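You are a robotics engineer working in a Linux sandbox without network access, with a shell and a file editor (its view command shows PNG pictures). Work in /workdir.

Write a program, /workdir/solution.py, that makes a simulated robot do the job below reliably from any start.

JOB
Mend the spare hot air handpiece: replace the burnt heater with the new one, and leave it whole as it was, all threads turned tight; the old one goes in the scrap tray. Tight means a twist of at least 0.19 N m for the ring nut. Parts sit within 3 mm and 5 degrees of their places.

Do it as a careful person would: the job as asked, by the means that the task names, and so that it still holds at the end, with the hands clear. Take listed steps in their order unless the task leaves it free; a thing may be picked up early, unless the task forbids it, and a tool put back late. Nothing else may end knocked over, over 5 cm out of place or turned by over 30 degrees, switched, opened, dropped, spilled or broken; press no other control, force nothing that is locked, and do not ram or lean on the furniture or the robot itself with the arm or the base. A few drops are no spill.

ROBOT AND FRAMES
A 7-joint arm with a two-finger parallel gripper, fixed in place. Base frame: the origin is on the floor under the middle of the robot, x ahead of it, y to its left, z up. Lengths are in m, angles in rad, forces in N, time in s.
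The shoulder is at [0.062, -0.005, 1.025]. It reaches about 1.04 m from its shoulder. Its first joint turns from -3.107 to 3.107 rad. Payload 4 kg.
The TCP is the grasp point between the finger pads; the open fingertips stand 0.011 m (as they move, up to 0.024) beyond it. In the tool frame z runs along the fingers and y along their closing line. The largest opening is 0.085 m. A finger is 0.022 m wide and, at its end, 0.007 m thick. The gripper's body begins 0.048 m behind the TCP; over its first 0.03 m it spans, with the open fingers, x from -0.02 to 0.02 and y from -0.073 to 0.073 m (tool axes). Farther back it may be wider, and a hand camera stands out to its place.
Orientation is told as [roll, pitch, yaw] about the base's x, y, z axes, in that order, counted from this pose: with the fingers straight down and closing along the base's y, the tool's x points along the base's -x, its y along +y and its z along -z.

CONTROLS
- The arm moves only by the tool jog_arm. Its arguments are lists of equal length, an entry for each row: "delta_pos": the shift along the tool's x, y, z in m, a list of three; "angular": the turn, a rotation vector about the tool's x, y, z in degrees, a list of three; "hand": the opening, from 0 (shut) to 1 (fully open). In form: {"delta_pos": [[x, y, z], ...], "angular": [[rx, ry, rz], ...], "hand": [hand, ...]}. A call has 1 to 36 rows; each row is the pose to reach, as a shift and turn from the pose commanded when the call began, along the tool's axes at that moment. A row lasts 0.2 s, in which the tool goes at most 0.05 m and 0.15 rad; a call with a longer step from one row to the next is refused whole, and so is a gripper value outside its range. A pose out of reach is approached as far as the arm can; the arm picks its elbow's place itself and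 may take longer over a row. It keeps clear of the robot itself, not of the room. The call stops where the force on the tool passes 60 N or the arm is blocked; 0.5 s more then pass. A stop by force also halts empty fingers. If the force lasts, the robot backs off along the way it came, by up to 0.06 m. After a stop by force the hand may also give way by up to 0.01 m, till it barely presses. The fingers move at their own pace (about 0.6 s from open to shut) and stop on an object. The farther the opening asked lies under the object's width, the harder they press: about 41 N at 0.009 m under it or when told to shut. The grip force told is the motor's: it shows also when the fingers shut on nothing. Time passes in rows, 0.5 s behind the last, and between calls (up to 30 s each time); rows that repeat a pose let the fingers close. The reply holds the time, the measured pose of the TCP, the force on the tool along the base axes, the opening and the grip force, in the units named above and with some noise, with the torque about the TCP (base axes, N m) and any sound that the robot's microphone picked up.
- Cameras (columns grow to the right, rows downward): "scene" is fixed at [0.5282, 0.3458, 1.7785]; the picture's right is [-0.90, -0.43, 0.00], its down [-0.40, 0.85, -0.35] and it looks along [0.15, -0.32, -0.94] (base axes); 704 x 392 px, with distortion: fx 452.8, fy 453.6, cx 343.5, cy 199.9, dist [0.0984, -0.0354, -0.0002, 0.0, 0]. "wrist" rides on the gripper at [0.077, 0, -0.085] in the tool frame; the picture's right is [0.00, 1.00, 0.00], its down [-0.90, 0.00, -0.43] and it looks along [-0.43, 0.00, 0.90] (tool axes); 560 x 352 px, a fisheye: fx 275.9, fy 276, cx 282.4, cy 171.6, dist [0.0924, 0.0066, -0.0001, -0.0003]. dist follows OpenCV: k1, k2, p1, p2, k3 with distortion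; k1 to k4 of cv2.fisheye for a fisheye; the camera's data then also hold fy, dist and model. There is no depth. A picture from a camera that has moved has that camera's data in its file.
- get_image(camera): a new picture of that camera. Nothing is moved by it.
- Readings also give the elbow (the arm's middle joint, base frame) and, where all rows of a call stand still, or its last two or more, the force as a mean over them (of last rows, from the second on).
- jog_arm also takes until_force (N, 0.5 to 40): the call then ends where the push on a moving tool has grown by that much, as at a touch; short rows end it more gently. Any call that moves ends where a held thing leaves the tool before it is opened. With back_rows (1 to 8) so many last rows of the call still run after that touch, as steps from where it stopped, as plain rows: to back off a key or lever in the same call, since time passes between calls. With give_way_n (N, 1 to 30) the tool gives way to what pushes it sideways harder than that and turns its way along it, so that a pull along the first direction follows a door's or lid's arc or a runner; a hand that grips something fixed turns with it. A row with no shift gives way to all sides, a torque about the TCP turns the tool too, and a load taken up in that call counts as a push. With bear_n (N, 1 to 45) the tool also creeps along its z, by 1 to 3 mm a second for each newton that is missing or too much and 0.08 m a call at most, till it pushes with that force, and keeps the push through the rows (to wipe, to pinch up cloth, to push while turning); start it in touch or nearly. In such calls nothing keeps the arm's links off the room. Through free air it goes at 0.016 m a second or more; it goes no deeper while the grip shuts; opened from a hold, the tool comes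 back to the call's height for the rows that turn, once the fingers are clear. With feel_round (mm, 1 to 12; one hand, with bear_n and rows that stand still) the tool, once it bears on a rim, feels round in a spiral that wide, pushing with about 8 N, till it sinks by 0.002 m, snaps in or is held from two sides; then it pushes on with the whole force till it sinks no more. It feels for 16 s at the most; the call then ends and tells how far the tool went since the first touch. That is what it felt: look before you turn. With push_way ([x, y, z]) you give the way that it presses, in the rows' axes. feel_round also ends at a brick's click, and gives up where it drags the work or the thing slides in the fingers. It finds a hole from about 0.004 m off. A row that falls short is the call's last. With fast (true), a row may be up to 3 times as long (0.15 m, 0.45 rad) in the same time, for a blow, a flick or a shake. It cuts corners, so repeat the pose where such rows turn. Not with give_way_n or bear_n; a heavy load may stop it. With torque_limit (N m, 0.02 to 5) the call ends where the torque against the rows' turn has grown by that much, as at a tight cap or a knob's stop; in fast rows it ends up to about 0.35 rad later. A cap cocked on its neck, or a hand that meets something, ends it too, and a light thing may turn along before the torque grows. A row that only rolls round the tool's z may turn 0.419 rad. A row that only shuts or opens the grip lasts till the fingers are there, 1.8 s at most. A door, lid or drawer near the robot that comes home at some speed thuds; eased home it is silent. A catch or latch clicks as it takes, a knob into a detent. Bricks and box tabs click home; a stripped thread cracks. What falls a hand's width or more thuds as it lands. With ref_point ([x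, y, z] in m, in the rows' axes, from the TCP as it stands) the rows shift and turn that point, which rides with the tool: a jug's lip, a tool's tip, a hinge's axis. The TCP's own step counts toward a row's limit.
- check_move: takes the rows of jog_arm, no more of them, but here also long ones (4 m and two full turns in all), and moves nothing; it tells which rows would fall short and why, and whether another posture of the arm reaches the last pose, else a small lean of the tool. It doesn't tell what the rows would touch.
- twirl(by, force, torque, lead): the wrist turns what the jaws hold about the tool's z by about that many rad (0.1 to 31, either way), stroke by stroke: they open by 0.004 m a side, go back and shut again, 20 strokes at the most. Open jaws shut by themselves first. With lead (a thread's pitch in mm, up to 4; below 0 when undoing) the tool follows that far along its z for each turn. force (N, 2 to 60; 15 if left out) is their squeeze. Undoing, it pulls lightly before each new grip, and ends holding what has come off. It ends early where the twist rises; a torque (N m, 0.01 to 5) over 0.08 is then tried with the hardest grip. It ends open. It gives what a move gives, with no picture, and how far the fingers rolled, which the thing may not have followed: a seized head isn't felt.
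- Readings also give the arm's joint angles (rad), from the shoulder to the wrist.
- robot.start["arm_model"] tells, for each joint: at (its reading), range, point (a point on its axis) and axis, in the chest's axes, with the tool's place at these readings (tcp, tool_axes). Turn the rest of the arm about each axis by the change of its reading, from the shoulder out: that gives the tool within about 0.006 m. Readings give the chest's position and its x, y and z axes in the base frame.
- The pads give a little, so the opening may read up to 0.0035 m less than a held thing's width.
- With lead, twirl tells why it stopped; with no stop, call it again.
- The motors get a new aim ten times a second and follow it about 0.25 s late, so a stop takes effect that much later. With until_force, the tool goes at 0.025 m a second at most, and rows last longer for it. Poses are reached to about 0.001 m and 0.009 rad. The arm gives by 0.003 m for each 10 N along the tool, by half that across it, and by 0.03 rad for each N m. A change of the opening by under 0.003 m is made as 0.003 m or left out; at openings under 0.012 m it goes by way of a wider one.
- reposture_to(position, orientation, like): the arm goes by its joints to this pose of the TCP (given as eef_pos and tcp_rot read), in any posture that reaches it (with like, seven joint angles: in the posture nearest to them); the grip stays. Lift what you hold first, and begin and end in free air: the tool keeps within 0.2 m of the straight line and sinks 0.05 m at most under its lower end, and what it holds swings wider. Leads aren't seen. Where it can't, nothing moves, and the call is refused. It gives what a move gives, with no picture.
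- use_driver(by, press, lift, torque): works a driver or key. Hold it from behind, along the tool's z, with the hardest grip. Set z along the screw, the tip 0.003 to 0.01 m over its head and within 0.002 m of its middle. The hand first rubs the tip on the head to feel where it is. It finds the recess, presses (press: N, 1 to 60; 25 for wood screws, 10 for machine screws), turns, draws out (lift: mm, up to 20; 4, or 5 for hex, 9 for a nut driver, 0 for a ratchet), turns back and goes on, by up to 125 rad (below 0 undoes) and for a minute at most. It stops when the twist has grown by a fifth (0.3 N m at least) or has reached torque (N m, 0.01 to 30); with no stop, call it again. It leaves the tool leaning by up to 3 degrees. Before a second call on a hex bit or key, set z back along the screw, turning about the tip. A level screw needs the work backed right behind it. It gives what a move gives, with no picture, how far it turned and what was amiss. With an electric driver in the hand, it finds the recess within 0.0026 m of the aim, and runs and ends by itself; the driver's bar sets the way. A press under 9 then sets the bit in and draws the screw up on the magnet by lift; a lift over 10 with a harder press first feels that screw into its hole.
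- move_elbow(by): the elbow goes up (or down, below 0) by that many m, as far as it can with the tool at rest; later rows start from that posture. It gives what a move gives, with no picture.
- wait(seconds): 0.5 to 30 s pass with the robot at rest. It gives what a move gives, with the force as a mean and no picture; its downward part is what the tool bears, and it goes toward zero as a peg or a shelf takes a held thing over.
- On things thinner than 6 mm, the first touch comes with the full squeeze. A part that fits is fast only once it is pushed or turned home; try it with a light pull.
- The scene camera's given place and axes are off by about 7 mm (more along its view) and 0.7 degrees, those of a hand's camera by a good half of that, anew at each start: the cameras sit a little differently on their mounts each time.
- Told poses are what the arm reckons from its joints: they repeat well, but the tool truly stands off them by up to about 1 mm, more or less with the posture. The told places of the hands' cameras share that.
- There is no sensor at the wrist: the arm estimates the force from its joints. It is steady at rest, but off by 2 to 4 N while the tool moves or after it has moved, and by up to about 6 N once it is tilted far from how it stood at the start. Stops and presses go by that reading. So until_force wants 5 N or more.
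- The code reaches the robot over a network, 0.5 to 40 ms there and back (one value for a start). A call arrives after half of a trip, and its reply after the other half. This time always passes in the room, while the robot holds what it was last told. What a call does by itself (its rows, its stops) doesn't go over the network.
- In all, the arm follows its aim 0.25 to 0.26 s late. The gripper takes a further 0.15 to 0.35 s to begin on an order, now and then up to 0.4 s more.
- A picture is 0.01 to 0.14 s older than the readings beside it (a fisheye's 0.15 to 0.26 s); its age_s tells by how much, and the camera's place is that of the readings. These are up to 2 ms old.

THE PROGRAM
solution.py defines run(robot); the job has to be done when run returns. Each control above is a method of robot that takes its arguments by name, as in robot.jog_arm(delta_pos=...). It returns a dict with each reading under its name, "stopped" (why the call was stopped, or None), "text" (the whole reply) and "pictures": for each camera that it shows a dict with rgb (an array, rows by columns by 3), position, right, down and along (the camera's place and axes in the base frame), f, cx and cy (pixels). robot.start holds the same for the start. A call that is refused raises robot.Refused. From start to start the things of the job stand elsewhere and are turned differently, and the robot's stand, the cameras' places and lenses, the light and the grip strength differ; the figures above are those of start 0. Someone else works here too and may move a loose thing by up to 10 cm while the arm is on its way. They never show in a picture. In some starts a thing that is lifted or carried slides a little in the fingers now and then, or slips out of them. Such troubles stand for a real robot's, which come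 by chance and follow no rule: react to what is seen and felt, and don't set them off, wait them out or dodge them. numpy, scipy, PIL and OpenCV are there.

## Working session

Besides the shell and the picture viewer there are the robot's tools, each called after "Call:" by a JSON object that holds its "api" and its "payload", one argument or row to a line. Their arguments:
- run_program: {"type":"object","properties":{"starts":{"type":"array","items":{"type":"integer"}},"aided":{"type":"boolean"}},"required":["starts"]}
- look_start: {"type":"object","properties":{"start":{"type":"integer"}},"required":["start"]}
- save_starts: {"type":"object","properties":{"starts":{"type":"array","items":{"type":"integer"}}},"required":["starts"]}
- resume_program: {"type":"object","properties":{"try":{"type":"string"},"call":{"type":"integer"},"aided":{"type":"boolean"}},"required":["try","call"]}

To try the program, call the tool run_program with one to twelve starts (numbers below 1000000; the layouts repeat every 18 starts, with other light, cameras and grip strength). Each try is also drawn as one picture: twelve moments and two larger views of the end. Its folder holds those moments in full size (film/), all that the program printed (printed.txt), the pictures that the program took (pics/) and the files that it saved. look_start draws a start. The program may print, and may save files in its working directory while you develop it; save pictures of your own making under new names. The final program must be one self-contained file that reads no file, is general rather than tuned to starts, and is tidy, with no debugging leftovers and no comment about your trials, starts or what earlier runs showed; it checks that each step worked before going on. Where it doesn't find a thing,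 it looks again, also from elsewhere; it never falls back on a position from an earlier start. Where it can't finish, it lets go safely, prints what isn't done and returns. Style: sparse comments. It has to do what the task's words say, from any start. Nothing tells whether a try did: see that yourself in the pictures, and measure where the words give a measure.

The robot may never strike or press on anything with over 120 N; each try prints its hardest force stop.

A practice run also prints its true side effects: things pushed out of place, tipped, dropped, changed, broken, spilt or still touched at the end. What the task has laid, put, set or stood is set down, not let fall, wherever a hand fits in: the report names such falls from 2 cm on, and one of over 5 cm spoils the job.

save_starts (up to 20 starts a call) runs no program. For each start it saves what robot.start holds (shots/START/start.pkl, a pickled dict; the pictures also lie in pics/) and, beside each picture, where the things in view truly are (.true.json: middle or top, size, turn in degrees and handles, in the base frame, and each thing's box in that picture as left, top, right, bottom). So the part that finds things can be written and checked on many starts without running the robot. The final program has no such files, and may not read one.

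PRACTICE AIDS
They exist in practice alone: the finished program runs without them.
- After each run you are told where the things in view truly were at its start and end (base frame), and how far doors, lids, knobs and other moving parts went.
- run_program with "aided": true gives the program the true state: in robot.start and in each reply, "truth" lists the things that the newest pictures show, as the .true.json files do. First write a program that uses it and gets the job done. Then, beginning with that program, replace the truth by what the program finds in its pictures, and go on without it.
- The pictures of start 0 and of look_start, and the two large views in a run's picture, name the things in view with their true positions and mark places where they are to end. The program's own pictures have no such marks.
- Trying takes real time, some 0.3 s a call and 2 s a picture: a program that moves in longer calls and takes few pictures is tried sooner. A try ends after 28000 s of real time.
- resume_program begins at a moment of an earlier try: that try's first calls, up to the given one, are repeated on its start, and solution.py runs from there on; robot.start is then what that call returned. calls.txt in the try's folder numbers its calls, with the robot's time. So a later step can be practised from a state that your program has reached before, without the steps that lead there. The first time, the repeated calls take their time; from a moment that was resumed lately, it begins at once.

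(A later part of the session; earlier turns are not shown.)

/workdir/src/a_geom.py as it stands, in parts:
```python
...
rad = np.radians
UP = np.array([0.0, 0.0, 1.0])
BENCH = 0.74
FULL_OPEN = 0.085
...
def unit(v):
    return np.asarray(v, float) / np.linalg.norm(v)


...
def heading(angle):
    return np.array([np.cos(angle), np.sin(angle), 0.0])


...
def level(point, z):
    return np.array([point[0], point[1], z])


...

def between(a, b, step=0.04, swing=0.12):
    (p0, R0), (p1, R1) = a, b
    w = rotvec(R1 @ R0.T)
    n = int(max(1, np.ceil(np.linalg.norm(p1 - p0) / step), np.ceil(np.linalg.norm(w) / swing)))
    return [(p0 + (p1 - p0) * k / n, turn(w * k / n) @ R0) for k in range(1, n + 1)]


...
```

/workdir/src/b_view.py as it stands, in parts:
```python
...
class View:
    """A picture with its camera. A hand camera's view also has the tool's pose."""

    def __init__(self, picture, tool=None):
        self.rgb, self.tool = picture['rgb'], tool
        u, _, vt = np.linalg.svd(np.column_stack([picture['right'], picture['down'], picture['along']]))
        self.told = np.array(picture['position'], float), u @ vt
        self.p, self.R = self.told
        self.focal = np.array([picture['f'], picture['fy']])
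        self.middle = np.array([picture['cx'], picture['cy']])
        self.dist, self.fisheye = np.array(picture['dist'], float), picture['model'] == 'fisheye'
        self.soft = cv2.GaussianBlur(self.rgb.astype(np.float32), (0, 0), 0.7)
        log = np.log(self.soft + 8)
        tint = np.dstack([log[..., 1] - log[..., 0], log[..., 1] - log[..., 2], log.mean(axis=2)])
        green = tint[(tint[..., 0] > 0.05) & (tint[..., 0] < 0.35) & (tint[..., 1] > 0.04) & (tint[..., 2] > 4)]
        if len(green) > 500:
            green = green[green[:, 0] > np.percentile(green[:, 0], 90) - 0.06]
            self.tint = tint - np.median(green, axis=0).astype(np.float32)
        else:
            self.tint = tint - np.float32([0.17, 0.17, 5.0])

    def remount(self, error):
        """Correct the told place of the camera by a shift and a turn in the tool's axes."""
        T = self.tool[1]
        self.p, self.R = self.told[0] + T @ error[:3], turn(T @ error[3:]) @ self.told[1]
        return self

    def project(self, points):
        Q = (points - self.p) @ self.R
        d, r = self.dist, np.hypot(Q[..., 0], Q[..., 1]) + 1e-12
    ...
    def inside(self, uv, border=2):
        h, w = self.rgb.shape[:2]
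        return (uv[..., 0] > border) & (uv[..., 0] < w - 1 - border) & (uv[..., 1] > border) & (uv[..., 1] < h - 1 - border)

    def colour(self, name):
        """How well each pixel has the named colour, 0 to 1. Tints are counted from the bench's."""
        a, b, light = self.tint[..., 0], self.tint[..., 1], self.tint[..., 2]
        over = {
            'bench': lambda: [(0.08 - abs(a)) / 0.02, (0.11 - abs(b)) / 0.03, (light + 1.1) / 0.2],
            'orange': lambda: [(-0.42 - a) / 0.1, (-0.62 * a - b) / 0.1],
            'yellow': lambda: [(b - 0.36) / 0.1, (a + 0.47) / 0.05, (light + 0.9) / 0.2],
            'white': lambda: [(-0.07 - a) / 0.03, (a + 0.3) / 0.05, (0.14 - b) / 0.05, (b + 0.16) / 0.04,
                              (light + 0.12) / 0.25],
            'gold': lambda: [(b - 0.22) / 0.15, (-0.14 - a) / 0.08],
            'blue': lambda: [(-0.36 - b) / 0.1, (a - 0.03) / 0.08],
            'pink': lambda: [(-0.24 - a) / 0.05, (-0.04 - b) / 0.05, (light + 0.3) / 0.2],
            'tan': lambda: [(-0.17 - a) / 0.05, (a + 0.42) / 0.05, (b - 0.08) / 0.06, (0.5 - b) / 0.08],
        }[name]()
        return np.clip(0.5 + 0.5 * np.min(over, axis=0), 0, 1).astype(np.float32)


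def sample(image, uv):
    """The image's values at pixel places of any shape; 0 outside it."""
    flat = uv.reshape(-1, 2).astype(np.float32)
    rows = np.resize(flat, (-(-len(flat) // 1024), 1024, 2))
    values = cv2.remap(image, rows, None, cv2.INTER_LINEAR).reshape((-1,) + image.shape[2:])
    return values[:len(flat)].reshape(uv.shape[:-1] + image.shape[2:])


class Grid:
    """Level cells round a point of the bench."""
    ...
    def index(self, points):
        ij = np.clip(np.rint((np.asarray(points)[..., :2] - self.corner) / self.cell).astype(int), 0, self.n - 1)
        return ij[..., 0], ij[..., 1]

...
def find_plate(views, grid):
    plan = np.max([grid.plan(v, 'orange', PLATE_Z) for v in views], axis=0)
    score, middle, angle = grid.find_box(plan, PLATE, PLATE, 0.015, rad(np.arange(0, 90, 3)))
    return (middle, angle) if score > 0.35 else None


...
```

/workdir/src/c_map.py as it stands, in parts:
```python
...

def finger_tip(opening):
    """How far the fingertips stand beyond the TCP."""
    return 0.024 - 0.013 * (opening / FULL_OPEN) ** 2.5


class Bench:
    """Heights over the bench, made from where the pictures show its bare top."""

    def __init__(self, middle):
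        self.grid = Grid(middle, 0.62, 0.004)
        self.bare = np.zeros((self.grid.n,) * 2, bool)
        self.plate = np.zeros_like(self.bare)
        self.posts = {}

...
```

View /workdir/tmp/m.png

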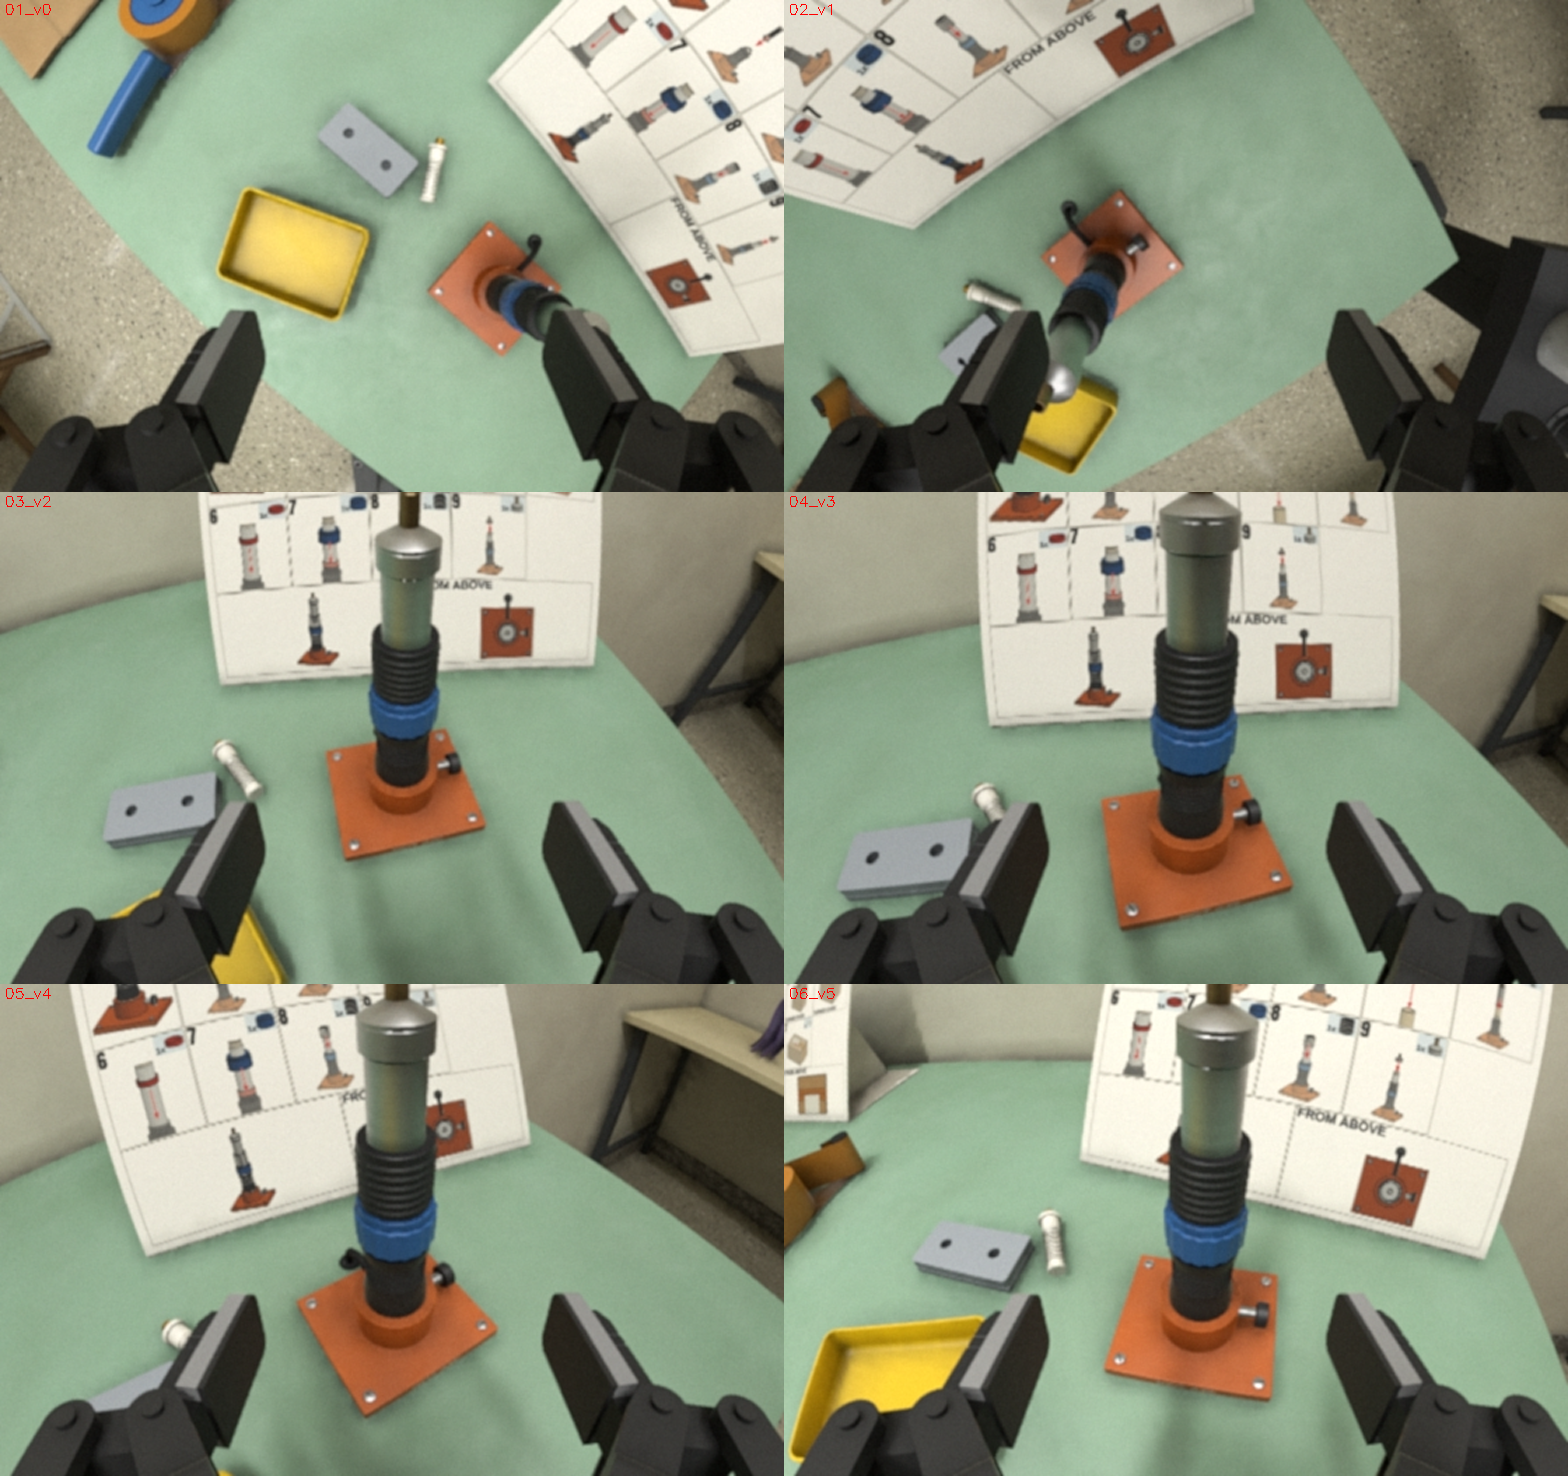

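```bash
cd /workdir && grep -l feel_round runs/*/solution.py; for r in 012 013 014; do echo == $r; sed -n '/^def run/,$p' runs/${r}_start2/solution.py | head -60; tail -c 2500 runs/${r}_start2/printed.txt; done
```

```text
== 012
def run(robot):
    a = Arm(robot)
    H = np.array([0.6294, -0.0570, 0.0])
    def at(z, al, back=0.004, th=65, H=H):
        R = side(D(al), D(th)); return H + UP * z - R[:, 2] * back, R
    z = 0.855
    a.go(*at(0.88, 210, 0.07)); a.go(*at(z, 210, 0.06)); a.go(*at(z, 210), step=0.02)
    for s in range(11):
        a.grip(0.0)
        a.rows([at(z - 0.002 - 0.0005 * (210 - x) / 90, x) for x in np.linspace(210, 120, 14)[1:]], torque_limit=0.4); z -= 0.0005
        a.show(f'turned{s}')
        if a.last['stopped']: break
        a.pic(); a.go(); tr(a, ['ring nut', 'steel barrel'])
        a.grip(0.06)
        a.rows([at(z, x) for x in np.linspace(120, 210, 14)[1:]])
turned0 t 525.6 pos [0.6275, -0.0532, 0.8554] err [-0.1  0.7  1.2] rerr [-0.28  0.09 -0.09] F [-1.2, 5.0, 0.3] M [-0.16, 0.15, 0.06] w 0.0424 27.1 None []
   truth [('steel barrel', [0.63, -0.057, 0.896], -157.0, 0), ('ring nut', [0.63, -0.057, 0.854], 113.0, 0)]
turned1 t 535.6 pos [0.6274, -0.0532, 0.8549] err [-0.2  0.7  1.2] rerr [-0.14  0.06 -0.28] F [-5.1, 4.0, 4.7] M [-0.11, 0.15, 0.14] w 0.0424 26.3 None []
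   truth [('steel barrel', [0.63, -0.057, 0.896], -157.0, 0), ('ring nut', [0.63, -0.057, 0.854], 22.0, 0)]
turned2 t 546.3 pos [0.6272, -0.053, 0.8546] err [-0.4  0.9  1.4] rerr [-0.28  0.09  0.03] F [-0.6, 1.9, 1.0] M [-0.26, 0.27, -0.02] w 0.0419 26.4 None []
   truth [('steel barrel', [0.63, -0.057, 0.896], -157.0, 0), ('ring nut', [0.63, -0.057, 0.853], -69.0, 0)]
turned3 t 556.4 pos [0.6275, -0.0537, 0.8539] err [-0.1  0.2  1.2] rerr [-0.26  0.16 -0.14] F [-3.7, 3.8, 1.3] M [-0.15, 0.03, 0.05] w 0.0419 26.2 None []
   truth [('steel barrel', [0.63, -0.057, 0.896], -157.0, 0), ('ring nut', [0.63, -0.057, 0.853], -160.0, 0)]
turned4 t 566.4 pos [0.6275, -0.0531, 0.854] err [-0.1  0.8  1.8] rerr [-0.36 -0.13 -0.06] F [-3.2, 1.9, 7.0] M [0.07, 0.24, 0.05] w 0.0416 26.6 None []
   truth [('steel barrel', [0.63, -0.057, 0.896], -157.0, 0), ('ring nut', [0.63, -0.057, 0.852], 108.0, 0)]
turned5 t 577.3 pos [0.6276, -0.0534, 0.8526] err [0. 0. 0.] rerr [0. 0. 0.] F [-2.6, -0.3, 0.0] M [0.09, -0.2, 0.37] w 0.0416 27.3 stopped in row 13: the torque grew by the amount asked; the commanded pose is now the measured one ['stopped in row 13: the torque grew by the amount asked; the commanded pose is now the measured one']
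== 013
def run(robot):
    a = Arm(robot)
    H = np.array([0.6294, -0.0570, 0.0])
    def at(z, al, back=0.004, th=65, H=H):
        R = side(D(al), D(th)); return H + UP * z - R[:, 2] * back, R
    z = 0.852
    for s in range(7):
        a.grip(0.06); a.sync()
        a.rows([at(z, x) for x in np.linspace(120, 210, 14)[1:]])
        a.go(); e = a.pos - a.p; a.go(a.p - e); a.p = a.p + e
        a.grip(0.0); M = [a.last['moment'][2]]; E = [0]
        st = 15 if s < 5 else 5
        for x in np.arange(210 - st, 119, -st):
            a.rows([at(z - 0.0005 * (210 - y) / 90, y) for y in np.linspace(x + st, x, 4)[1:]])
            M.append(a.last['moment'][2]); E.append(round(float(np.degrees(Rot.from_matrix(a.rot @ a.R.T).as_rotvec()[2])), 2))
            if M[-1] > 0.6: break
        z -= 0.0005
        print(s, 'M', M); print('  E', E)
        a.pic(); a.go(); tr(a, ['ring nut', 'steel barrel'])
        if M[-1] > 0.6: break
    for k in range(4): a.go(); a.show()
0 M [0.19, 0.21, 0.11, 0.02, -0.12, -0.02, -0.06]
  E [0, -0.08, 0.14, 0.12, -0.23, -0.02, 0.02]
   truth [('steel barrel', [0.63, -0.057, 0.896], -157.0, 0), ('ring nut', [0.63, -0.057, 0.851], -74.0, 0)]
1 M [0.22, -0.1, -0.11, -0.12, -0.09, -0.01, -0.15]
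  E [0, 0.68, 0.28, 0.71, 0.57, 0.57, 0.36]
   truth [('steel barrel', [0.63, -0.057, 0.896], -157.0, 0), ('ring nut', [0.63, -0.057, 0.851], -164.0, 0)]
2 M [-0.17, 0.24, 0.13, 0.15, 0.13, 0.04, 0.17]
  E [0, 0.09, 0.01, -0.17, 0.0, -0.3, -0.3]
   truth [('steel barrel', [0.63, -0.057, 0.896], -157.0, 0), ('ring nut', [0.63, -0.057, 0.85], 105.0, 0)]
3 M [0.07, 0.14, 0.17, 0.3, 0.01, 0.33, 0.34]
  E [0, 0.28, 0.27, 0.15, 0.03, 0.25, 0.08]
   truth [('steel barrel', [0.63, -0.057, 0.896], -157.0, 0), ('ring nut', [0.63, -0.057, 0.85], 15.0, 0)]
4 M [-0.06, 0.0, 0.02, 0.22, 0.14, 0.12, 0.25]
  E [0, 0.17, 0.16, -0.07, -0.08, -0.31, -0.02]
   truth [('steel barrel', [0.63, -0.057, 0.896], -157.0, 0), ('ring nut', [0.63, -0.057, 0.849], -75.0, 0)]
5 M [-0.03, 0.01, 0.02, 0.02, 0.07, -0.08, -0.14, -0.11, -0.09, -0.09, -0.03, 0.09, 0.02, 0.21, 0.25, 0.39, 0.4, 0.79]
  E [0, 0.04, 0.11, -0.22, -0.2, 0.12, 0.12, 0.15, 0.05, -0.05, 0.09, 0.1, 0.23, 0.48, 0.57, 0.76, 0.58, 1.5]
   truth [('steel barrel', [0.63, -0.057, 0.896], -157.0, 0), ('ring nut', [0.63, -0.057, 0.849], -156.0, 0)]
 t 687.0 pos [0.6274, -0.0537, 0.8499] err [ 0.1  0.3 -0.8] rerr [0.39 0.28 0.99] F [0.5, 2.9, -3.3] M [0.24, 0.27, 0.34] w 0.0416 26.5 None ['mean force: [0.74, 2.67, -4.35]']
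 t 687.7 pos [0.6274, -0.0537, 0.8499] err [ 0.1  0.3 -0.8] rerr [0.37 0.32 0.83] F [0.4, 3.1, -3.2] M [0.23, 0.23, 0.31] w 0.0416 27.2 None ['mean force: [1.06, 3.44, -4.02]']
 t 688.5 pos [0.6275, -0.0537, 0.8499] err [ 0.2  0.3 -0.8] rerr [0.37 0.32 0.83] F [1.3, 3.5, -4.9] M [0.07, 0.33, 0.78] w 0.0416 26.8 None ['mean force: [1.09, 3.56, -3.74]']
 t 689.1 pos [0.6275, -0.0537, 0.8499] err [ 0.2  0.3 -0.8] rerr [0.35 0.34 0.72] F [-0.3, 2.8, -3.4] M [0.2, 0.13, 0.41] w 0.0416 26.6 None ['mean force: [0.76, 3.29, -3.93]']
== 014
def run(robot):
    a = Arm(robot)
    H = np.array([0.6294, -0.0570, 0.0])
    def at(z, al, back=0.004, th=65, H=H):
        R = side(D(al), D(th)); return H + UP * z - R[:, 2] * back, R
    z = 0.849; al = 125
    for w in (0.042, 0.040, 0.038, 0.0):
        a.grip(0.06); a.go(); a.sync()
        a.rows([at(z, x) for x in np.linspace(al, 170, 8)[1:]])
        a.go(); e = a.pos - a.p; a.go(a.p - e); a.p = a.p + e
        a.grip(0.046); a.grip(w); a.go(); M = [a.last['moment'][2]]; E = [0]; a.show()
        st = 2
        for x in np.arange(170 - st, 149, -st):
            a.rows([at(z, x)] * 2); al = x
            M.append(a.last['moment'][2]); E.append(round(float(np.degrees(Rot.from_matrix(a.rot @ a.R.T).as_rotvec()[2])), 2))
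        print(w, 'M', M); print('  E', E)
        a.pic(); a.go(); tr(a, ['ring nut', 'steel barrel'])
    a.grip(0.06); a.go(a.p - a.R[:, 2] * 0.06)
 t 698.9 pos [0.6259, -0.0563, 0.8503] err [ 0.1  0.1 -0.4] rerr [-0.13 -0.47  0.18] F [1.3, 0.9, 1.0] M [0.21, 0.2, 0.1] w 0.0429 0.2 None ['mean force: [1.06, 0.69, 0.97]']
0.042 M [0.1, 0.01, -0.02, 0.02, 0.12, 0.18, 0.2, 0.16, 0.25, 0.12, 0.15]
  E [0, 0.17, 0.1, 0.2, 0.09, 0.08, 0.19, -0.04, 0.18, -0.11, 0.17]
   truth [('steel barrel', [0.63, -0.057, 0.896], -157.0, 0), ('ring nut', [0.63, -0.057, 0.849], -156.0, 0)]
 t 719.0 pos [0.6264, -0.0559, 0.8506] err [ 0.6  0.5 -0.1] rerr [ 0.1   0.3  -0.07] F [2.3, 1.5, 0.1] M [0.33, 0.17, 0.05] w 0.0424 15.6 None ['mean force: [2.23, 1.55, 0.06]']
0.04 M [0.05, 0.42, 0.51, 0.3, 0.31, 0.14, 0.25, 0.94, 0.71, 0.78, 0.83]
  E [0, 0.51, 0.5, -0.03, 0.37, 0.19, 0.52, 1.54, 0.95, 1.27, 0.84]
   truth [('steel barrel', [0.63, -0.057, 0.896], -157.0, 0), ('ring nut', [0.63, -0.057, 0.849], -156.0, 0)]
 t 740.2 pos [0.6259, -0.0562, 0.851] err [0.1 0.2 0.3] rerr [-0.08  0.1   0.08] F [-0.3, 2.7, 1.1] M [0.39, 0.3, -0.06] w 0.0424 16.4 None ['mean force: [-0.46, 2.77, 1.11]']
0.038 M [-0.06, 0.36, 0.27, 0.17, 0.16, 0.16, 0.36, 0.41, 0.47, 0.58, 0.48]
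  E [0, 0.75, 0.69, 0.62, 0.62, 0.55, 0.82, 1.26, 1.07, 1.09, 1.14]
   truth [('steel barrel', [0.63, -0.057, 0.896], -157.0, 0), ('ring nut', [0.63, -0.057, 0.849], -156.0, 0)]
 t 759.1 pos [0.6258, -0.0561, 0.8509] err [-0.   0.3  0.2] rerr [-0.25 -0.16  0.22] F [-0.3, 0.0, 0.6] M [0.17, 0.05, 0.05] w 0.0424 26.5 None ['mean force: [-0.32, -0.05, 0.63]']
0.0 M [0.05, 0.72, 0.53, 0.62, 0.48, 0.55, 0.61, 0.78, 0.79, 0.91, 0.8]
  E [0, 1.41, 1.56, 0.87, 1.09, 1.16, 1.43, 1.7, 1.8, 1.79, 1.77]
   truth [('steel barrel', [0.63, -0.057, 0.896], -157.0, 0), ('ring nut', [0.63, -0.057, 0.849], -156.0, 0)]
```

```bash
cd /workdir && cat > src/b2_fit.py <<'EOF'


# ---------------------------------------------------------------- fitting outlines

def signal(view, name):
    r, g, b = np.moveaxis(view.soft, 2, 0)
    return {'red': lambda: r - g, 'blue': lambda: b - r, 'dark': lambda: -g, 'light': lambda: (r + b) / 2,
            'warm': lambda: r - g}[name]()


def plate_outline(view, middle, angle):
    """Points on the plate's outline, with the directions along it and away from it."""
    points, along, outward = [], [], []
    for k in range(4):
        n, t = heading(angle + k * np.pi / 2), heading(angle + (k + 1) * np.pi / 2)
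        edge = middle + n * PLATE / 2
        facing = (view.told[0] - edge) @ n > 0
        for s in np.linspace(-0.042, 0.042, 15):
            points.append(level(edge + s * t, BENCH if facing else PLATE_Z))
            along.append(t)
            outward.append(n)
    return np.array(points), np.array(along), np.array(outward)


def rod_outline(view, origin, axis, start, end, radius, count=8):
    """The same for the two flanks of a round rod, from `start` to `end` along its axis."""
    middles = origin + np.linspace(start, end, count)[:, None] * axis
    sight = view.p - origin - axis * ((view.p - origin) @ axis)
    sine = radius / np.linalg.norm(sight)
    flanks = [sine * unit(sight) + s * np.sqrt(1 - sine ** 2) * unit(np.cross(axis, sight)) for s in (-1, 1)]
    return (np.vstack([middles + radius * f for f in flanks]), np.tile(axis, (2 * count, 1)),
            np.repeat(flanks, count, axis=0))


def find_edges(view, image, outline, reach, least):
    """Where `image` falls most steeply across an outline: places, normals, and which of them count."""
    points, along, outward = outline
    uv = view.project(points)
    t = view.project(points + 1e-4 * along) - uv
    n = np.column_stack([t[:, 1], -t[:, 0]]) / np.linalg.norm(t, axis=1)[:, None]
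    n *= np.sign(np.sum(n * (view.project(points + 1e-4 * outward) - uv), axis=1))[:, None]
    steps = np.arange(-reach - 3, reach + 3.01, 0.25)
    places = uv[:, None] + steps[None, :, None] * n[:, None]
    fall = -ndimage.gaussian_filter1d(sample(image, places), 4, axis=1, order=1, mode='nearest')[:, 11:-11] * 4
    rows, k = np.arange(len(uv)), np.clip(fall.argmax(axis=1), 1, fall.shape[1] - 2)
    a, b, c = fall[rows, k - 1], fall[rows, k], fall[rows, k + 1]
    good = (b > least) & (b >= a) & (b >= c) & view.inside(places[:, 0]) & view.inside(places[:, -1])
    offset = steps[11:-11][k] + 0.125 * np.clip((a - c) / np.minimum(a - 2 * b + c, -1e-6), -1, 1)
    return uv + offset[:, None] * n, n, good & ~view.hidden(uv)


def fit(guess, outlines, prior, reaches):
    """Fit parameters to the edges. `outlines(x)` lists (view, image, outline, least contrast); `prior(x)` gives
    further residuals. Gives the parameters and, for each outline, the share of its points that agree."""
    x = np.array(guess, float)
    for reach in reaches:
        edges = [find_edges(view, image, outline, reach, least) for view, image, outline, least in outlines(x)]

        def misses(x):
            return [np.sum((view.project(outline[0]) - uv) * n, axis=1)
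                    for (view, _, outline, _), (uv, n, _) in zip(outlines(x), edges)]

        def residuals(x):
            soft = 0.4 + 0.15 * reach
            near = np.concatenate([m[good] for m, (_, _, good) in zip(misses(x), edges)]) / soft
            return np.concatenate([soft * np.sign(near) * np.sqrt(np.log1p(near ** 2)), prior(x)])

        x = least_squares(residuals, x, x_scale=1e-3, diff_step=None, max_nfev=8, method='trf').x
    return x, np.array([np.mean(good & (abs(m) < 1)) for m, (_, _, good) in zip(misses(x), edges)])
EOF
python3 - <<'EOF'
import re
s=open('/workdir/src/b_view.py').read()
s=s.replace('''    def colour(self, name):''','''    def hidden(self, uv):
        """Whether the fingers may cover these pixels."""
        return sample(self.fingers, uv) > 0.01

    def colour(self, name):''')
s=s.replace('''    def __init__(self, picture, tool=None):
        self.rgb, self.tool = picture['rgb'], tool
''','''    def __init__(self, picture, tool=None, opening=FULL_OPEN):
        self.rgb, self.tool = picture['rgb'], tool
''')
s=s.replace('''            self.tint = tint - np.float32([0.17, 0.17, 5.0])
''','''            self.tint = tint - np.float32([0.17, 0.17, 5.0])
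        self.fingers = np.zeros(self.rgb.shape[:2], np.float32)
        if tool is not None:
            y, tip = opening / 2, finger_tip(opening) + 0.003
            for s in (-1, 1):
                corners = [(x, s * t, z) for x in (-0.015, 0.015) for t, z in
                           ((y - 0.003, tip), (y + 0.011, tip), (y - 0.003, -0.045), (y + 0.03, -0.03), (0.075, -0.05))]
                outline = self.project(np.array(corners) @ tool[1].T + tool[0])
                cv2.fillConvexPoly(self.fingers, cv2.convexHull(np.int32(outline)), 1.0)
''')
open('/workdir/src/b_view.py','w').write(s)
s=open('/workdir/src/c_map.py').read()
ft=s[s.index('def finger_tip'):s.index('class Bench')]
s=s.replace(ft,'')
open('/workdir/src/c_map.py','w').write(s)
s=open('/workdir/src/a_geom.py').read()
s=s.replace('def between(',ft+'def between(')
open('/workdir/src/a_geom.py','w').write(s)
EOF
cat > dev/lib.py <<'EOF'
import pickle, glob, sys, time
from PIL import Image
for f in ['a_geom','b_view','b2_fit','c_map']:
    exec(open(f'/workdir/src/{f}.py').read())
np.set_printoptions(precision=4, suppress=True, linewidth=170)
def load(path):
    d = pickle.load(open(path, 'rb'))
    v = View(d['pic'], (d['pos'], d['rot']), d['width']) if d['pic']['model'] == 'fisheye' else View(d['pic'])
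    v.d = d
    return v
def draw(view, sets, sc=2):
    im = cv2.resize(view.rgb, None, fx=sc, fy=sc, interpolation=cv2.INTER_CUBIC)
    for uv, col in sets:
        for u in np.reshape(uv, (-1, 2)):
            if np.all(np.abs(u) < 5000): cv2.circle(im, tuple(np.int32(np.rint(((u + 0.5) * sc - 0.5) * 16))), 16, col, -1, cv2.LINE_AA, 4)
    return im
def sheet(ims, cols, name='m'):
    ims = list(ims)
    while len(ims) % cols: ims.append(ims[0] * 0)
    Image.fromarray(np.vstack([np.hstack(ims[i:i + cols]) for i in range(0, len(ims), cols)])).save(f'/workdir/tmp/{name}.png')
EOF
cat > dev/t_fit.py <<'EOF'
exec(open('/workdir/dev/lib.py').read())
for run in sorted(glob.glob('/workdir/runs/016_start*'), key=lambda s:int(s.split('start')[1])):
    vs = [load(p) for p in sorted(glob.glob(run + '/0[1-6]*.pkl'))]
    T = np.array(vs[2].d['truth']['ring nut']['centre'])
    t0=time.time()
    H, ang = find_plate(vs[:2], Grid(T + [0.02,0.02,0], 0.12, 0.002))
    sig = [{n: signal(v, n) for n in ('red', 'blue', 'dark')} for v in vs]
    def outl(x):
        global PLATE, PLATE_Z
        PLATE, PLATE_Z = 0.11 + x[9], 0.75 + x[10]
        o = []
        for i, (v, s) in enumerate(zip(vs, sig)):
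            v.remount(x[3:9]); m = level(x[:2], 0)
            o.append((v, s['red'], plate_outline(v, m, x[2]), 5))
            if i >= 2:
                o.append((v, s['blue'], rod_outline(v, m, UP, 0.840, 0.856, 0.021 + x[11]), 5))
                o.append((v, s['dark'], rod_outline(v, m, UP, 0.866, 0.892, 0.018 + x[12]), 5))
                o.append((v, s['dark'], rod_outline(v, m, UP, 0.795, 0.82, 0.019 + x[13]), 3))
        return o
    x, sh = fit(np.r_[H[:2], ang, np.zeros(11)], outl, lambda x: np.r_[x[3:6] / 0.004, x[6:9] / 0.008, x[9:] / 0.01] , (14, 7, 3, 2))
    print(run[-7:], 'dH', (x[:2] - T[:2]) * 1e3, np.degrees(x[2]).round(1), 'mount', (x[3:6] * 1e3).round(1), np.degrees(x[6:9]).round(2), 'dims', (x[9:] * 1e3).round(2), sh.round(1), round(time.time()-t0,1))
    if run.endswith('start0'):
        o = outl(x)
        ims=[]
        for v in vs:
            im=draw(v, [(v.project(l[2][0]), (255, 255, 0)) for l in o if l[0] is v], 2)
            im[cv2.resize(v.fingers,None,fx=2,fy=2)>0.5]//=2
            ims.append(im)
        sheet(ims[:4], 2)
EOF
python3 dev/t_fit.py
```

```text
_start0 dH [ 2.2603 -2.5314] 45.0 mount [-11.6  -5.5   2. ] [-0.35  1.37 -0.36] dims [ 1.44 -5.44  0.86  0.89  0.66] [0.3 0.6 0.2 0.9 0.9 0.8 0.7 0.4 0.5 0.6 0.5 0.2 0.4 0.3 0.7 0.3 0.4 0.4] 1.6
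_start1 dH [-0.3487 -1.3128] 45.6 mount [ -5.3   0.9 -13. ] [-0.11  1.84 -0.71] dims [-0.56 -3.21  0.68  1.02  1.2 ] [0.5 0.6 0.6 0.6 0.7 0.3 0.4 0.2 0.7 0.6 0.6 0.  0.1 0.2 0.5 0.3 0.3 0.3] 1.5
_start2 dH [ 0.8249 -1.9864] 44.9 mount [-6.2  2.4 -1.7] [-0.22  0.78  0.27] dims [ 0.57 -5.09  0.33  0.65 -0.18] [0.6 0.6 0.5 0.8 0.8 0.6 0.5 0.8 0.8 0.6 0.5 0.  0.  0.  0.5 0.8 0.8 0.7] 1.6
_start4 dH [-0.831  -4.1886] -0.9 mount [-4.1  2.1 -0.6] [-0.38  0.91  1.87] dims [-2.4   2.83  0.55  0.76  1.45] [0.6 0.4 0.8 0.4 0.9 0.5 0.7 0.7 0.7 0.5 0.7 0.  0.  0.4 0.6 0.2 0.9 0.4] 1.5
_start5 dH [-0.2367 -2.8048] 44.9 mount [ -6.4   6.7 -12.3] [ 0.12  1.75 -0.31] dims [ 1.75 -5.34  0.9   0.94  1.9 ] [0.6 0.6 0.3 0.3 0.4 0.4 0.5 0.2 0.1 0.2 0.7 0.1 0.2 0.6 0.4 0.5 0.5 0.2] 1.5
_start8 dH [-3.4342 -2.8275] 44.5 mount [-11.9   2.1 -11. ] [-0.79  1.7   0.32] dims [-1.94 -8.41  0.69  0.91  0.35] [0.5 0.4 0.4 0.4 0.4 0.4 0.4 0.2 0.5 0.4 0.4 0.2 0.3 0.3 0.2 0.4 0.4 0.5] 1.6
_start9 dH [ 0.953  -2.1839] 45.7 mount [ -4.4   2.5 -11.9] [-0.11  1.52 -1.2 ] dims [ 0.63 -0.33  1.06  1.21  1.66] [0.4 0.6 0.6 0.6 0.8 0.5 0.4 0.4 0.5 0.3 0.6 0.  0.1 0.1 0.6 0.1 0.  0.4] 1.6
start10 dH [-3.4201 -1.9913] 44.8 mount [-9.2 -0.8 -2.5] [-0.17  0.91  0.24] dims [-3.45  2.1   0.04  0.38 -0.44] [0.3 0.6 0.2 0.9 0.8 0.7 0.4 0.6 0.6 0.7 0.7 0.  0.1 0.2 0.5 0.4 0.4 0.8] 1.6
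start12 dH [-0.0598 -2.2748] 45.0 mount [ -3.    4.4 -15.3] [0.18 1.07 0.37] dims [-1.43  0.3   1.86  0.59  1.76] [0.2 0.4 0.5 0.3 0.4 0.6 0.4 0.2 0.4 0.3 0.5 0.2 0.4 0.5 0.4 0.2 0.4 0.3] 1.5
start14 dH [ 3.2147 -2.3289] 1.4 mount [-2.8 -5.9  2. ] [ 0.49  0.39 -1.16] dims [-5.02  6.2  -0.14  0.24 -0.16] [0.5 0.6 0.6 0.6 1.  0.3 0.4 0.9 0.6 0.4 0.2 0.4 0.9 0.3 0.6 0.4 0.2 0.8] 1.5
```

View /workdir/tmp/m.png

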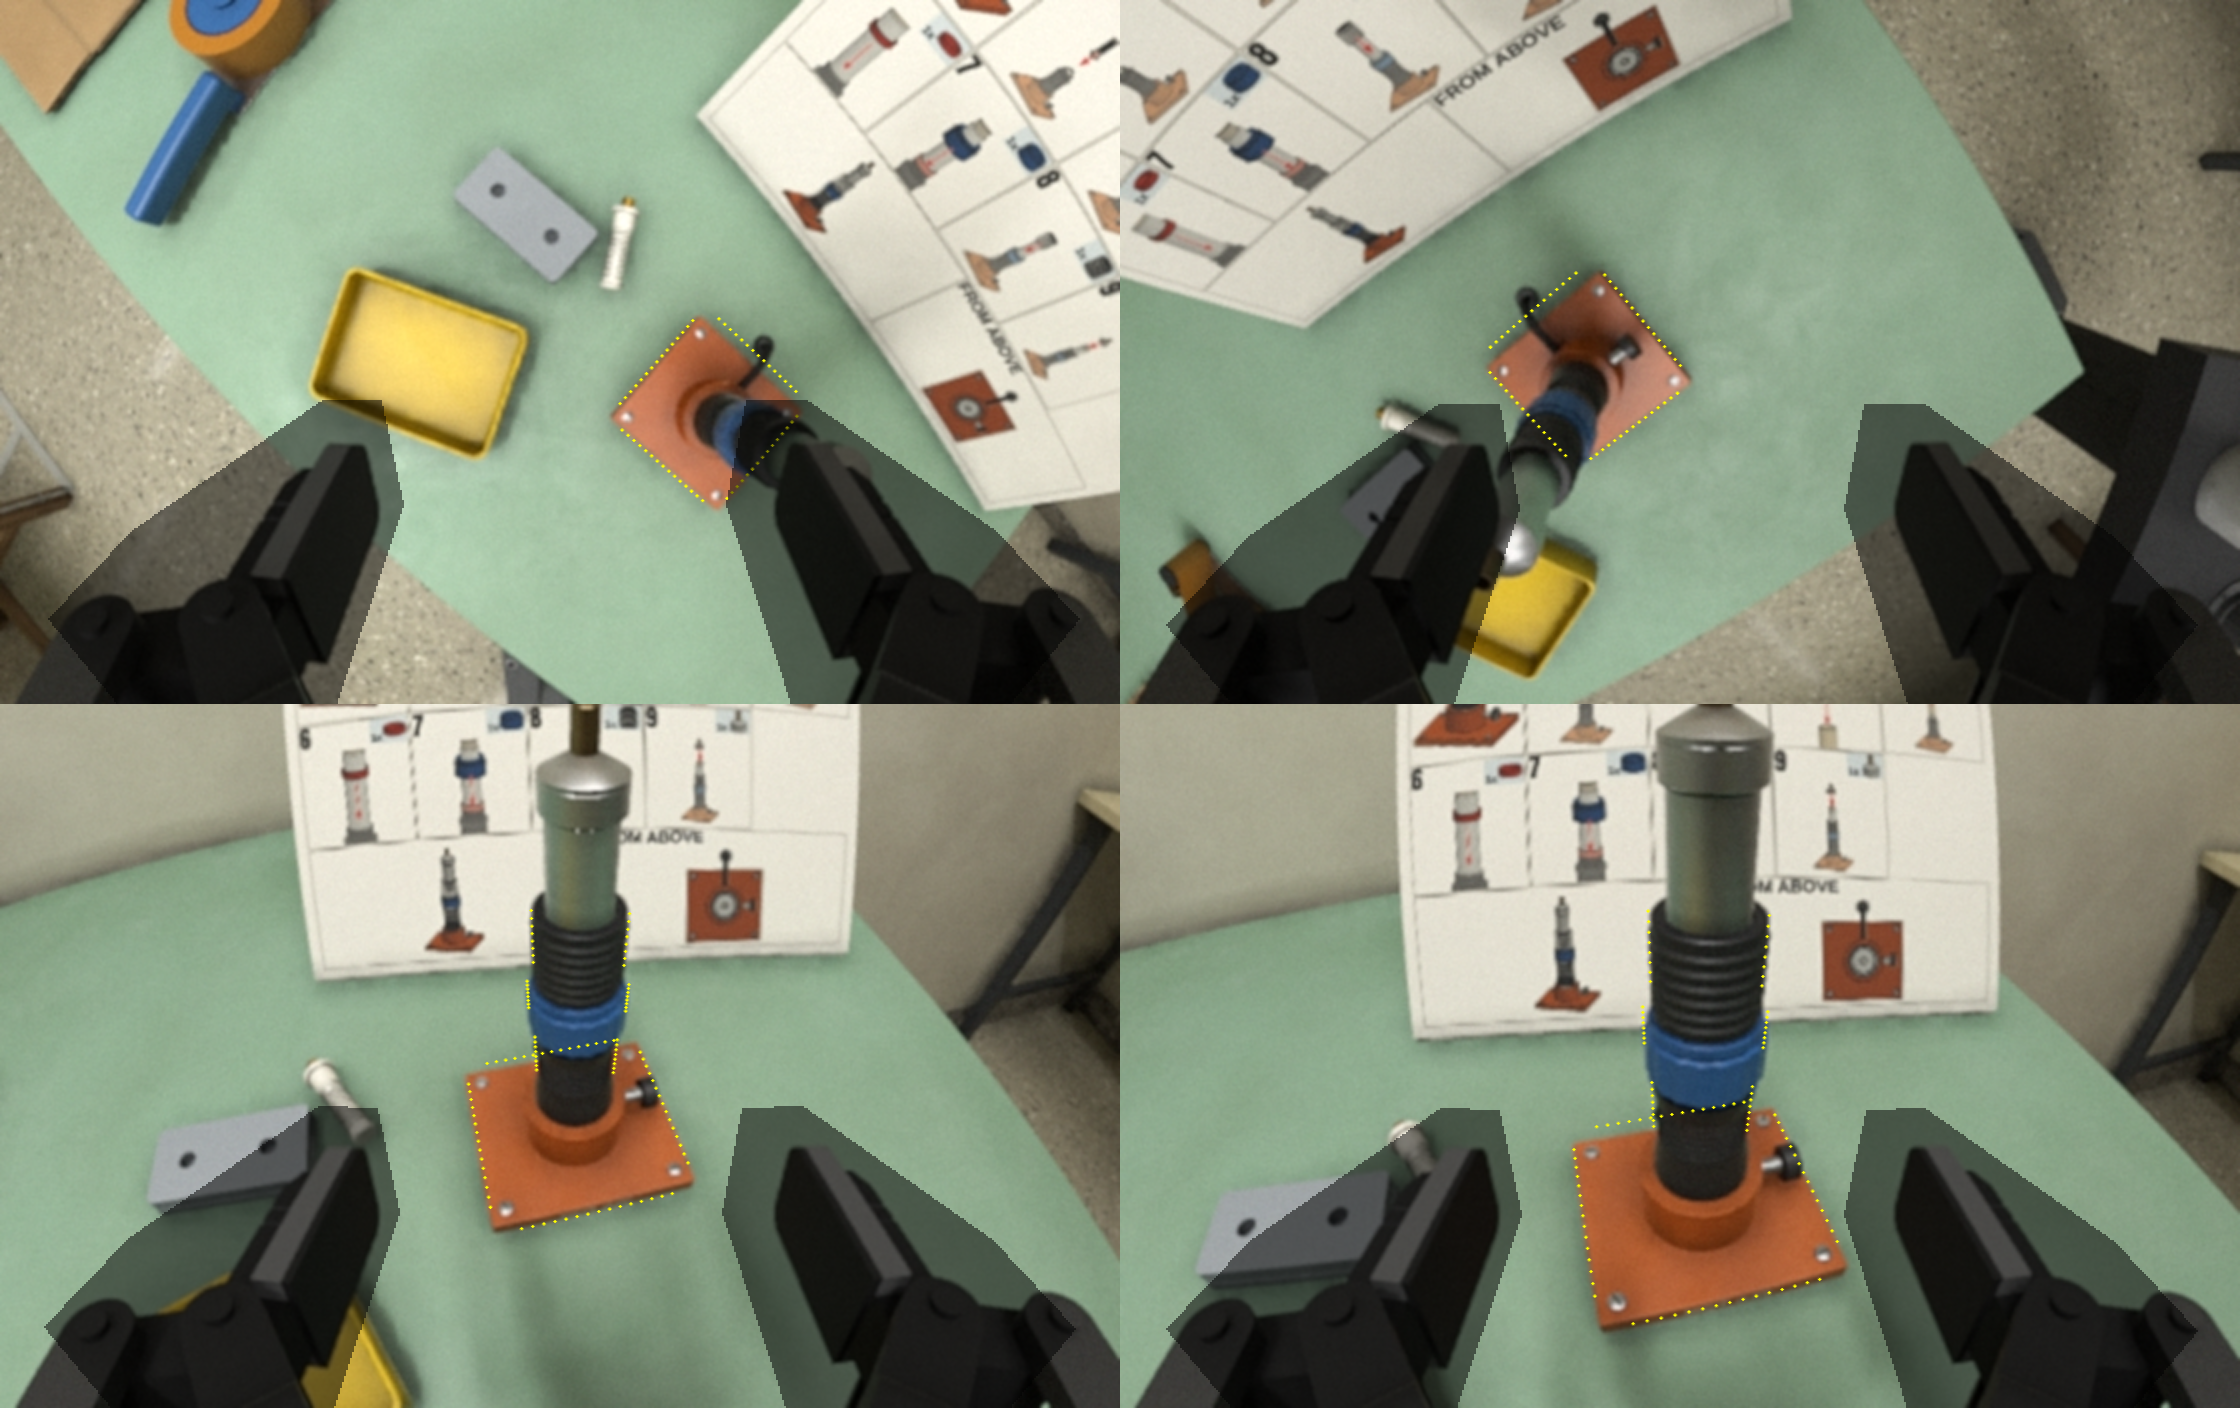

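```bash
cd /workdir && cat > dev/t_fit2.py <<'EOF'
exec(open('/workdir/dev/lib.py').read())
def plate_outline(view, middle, angle, d, top):
    points, along, outward = [], [], []
    for k in range(4):
        n, t = heading(angle + k * np.pi / 2), heading(angle + (k + 1) * np.pi / 2)
        edge = middle + n * d[k]
        facing = (view.told[0] - edge) @ n > 0.0
        for s in np.linspace(-0.04, 0.04, 15):
            points.append(level(edge + s * t, BENCH if facing else top))
            along.append(t)
            outward.append(n)
    return np.array(points), np.array(along), np.array(outward)
for run in sorted(glob.glob('/workdir/runs/016_start*'), key=lambda s:int(s.split('start')[1])):
    vs = [load(p) for p in sorted(glob.glob(run + '/0[1-6]*.pkl'))]
    T = np.array(vs[2].d['truth']['ring nut']['centre']); ang = rad(vs[2].d['truth']['ring nut']['yaw'])
    t0=time.time()
    sig = [{n: signal(v, n) for n in ('red', 'blue', 'dark')} for v in vs]
    def outl(x):
        o = []
        for i, (v, s) in enumerate(zip(vs, sig)):
            v.remount(x[3:9]); m = level(x[:2], 0)
            o.append((v, s['red'], plate_outline(v, m, x[2], np.array([0.055,0.05,0.055,0.05]) + x[9:13], 0.746 + x[13]), 5))
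            if i >= 2:
                o.append((v, s['blue'], rod_outline(v, m, UP, 0.840, 0.856, 0.021 + x[14]), 5))
                o.append((v, s['dark'], rod_outline(v, m, UP, 0.866, 0.892, 0.018 + x[15]), 5))
                o.append((v, s['dark'], rod_outline(v, m, UP, 0.795, 0.82, 0.019 + x[16]), 3))
        return o
    x, sh = fit(np.r_[T[:2], ang, np.zeros(14)], outl, lambda x: np.r_[(x[:2]-T[:2])/0.0003, x[3:6] / 0.003, x[6:9] / 0.008, x[9:] / 0.02] , (14, 10, 7, 3, 2))
    print(run[-7:], 'dH', (x[:2] - T[:2]) * 1e3, np.degrees(x[2]).round(1), 'mount', (x[3:6] * 1e3).round(1), np.degrees(x[6:9]).round(2), 'dims', (x[9:] * 1e3).round(1), sh.mean().round(2), round(time.time()-t0,1))
    if run.endswith('start0'):
        o = outl(x)
        ims=[]
        for v in vs:
            im=draw(v, [(v.project(l[2][0]), (255, 255, 0)) for l in o if l[0] is v], 3)
            ims.append(im[100:950,550:1300])
        sheet(ims, 3)
EOF
python3 dev/t_fit2.py
```

```text
_start0 dH [-0.0571 -0.0466] -135.2 mount [-2.3 -4.6  2.3] [-0.38  0.46 -0.08] dims [ 2.5  2.4  1.2  0.   0.5  0.5  0.9 -0.5] 0.87 1.9
_start1 dH [-0.304   0.9054] -134.4 mount [-0.   1.4 -8.6] [0.03 0.79 0.2 ] dims [-1.  -0.   0.5  0.1  0.9  0.1  0.5 -0.5] 0.72 3.2
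_start2 dH [ 0.5418 -0.2208] -134.6 mount [-2.3  1.4 -3.9] [-0.14  0.64  0.05] dims [ 1.6 -1.3  0.7  2.6 -0.5  0.5  0.7 -0.6] 0.67 2.2
_start4 dH [0.3634 0.2263] 179.3 mount [ 0.3 -2.4  0.2] [-0.54  0.42  0.83] dims [-0.3 -0.9 -0.3 -1.7  6.   0.1  0.3 -0.8] 0.76 2.2
_start5 dH [0.3497 0.5254] -134.8 mount [ 0.7  5.8 -7.2] [0.64 0.6  0.14] dims [-0.6  1.1  1.8 -1.   2.8  0.3  0.7 -0.5] 0.8 2.0
_start8 dH [-0.4521  0.5632] -135.6 mount [-0.8 -2.5 -8.2] [-0.77  0.41  0.17] dims [ 0.7  1.8 -1.  -1.5  1.3  0.2  0.6 -0.7] 0.73 2.0
_start9 dH [-0.4953  0.8838] -134.5 mount [ 0.   5.  -3.8] [ 0.3   0.29 -0.32] dims [-0.9 -0.5  0.6 -1.5  5.1  0.3  0.7 -0.6] 0.76 2.1
start10 dH [-0.3683  0.8765] -135.9 mount [-1.8 -6.2 -5.9] [-0.8   0.06  1.02] dims [-0.  -0.3  1.   1.8  2.2  0.3  0.7 -0.5] 0.62 2.3
start12 dH [-0.6032  0.2814] -134.8 mount [ 1.2  3.4 -8.6] [0.4  0.33 0.35] dims [-0.1  0.3  0.1 -2.1  5.4 -0.   0.5 -0.8] 0.71 2.2
start14 dH [0.3283 0.6354] 180.5 mount [-0.2 -0.8 -0.2] [ 0.43  0.58 -0.02] dims [-1.2  0.4 -0.3 -1.1  6.4  0.1  0.4 -0.9] 0.8 2.1
```

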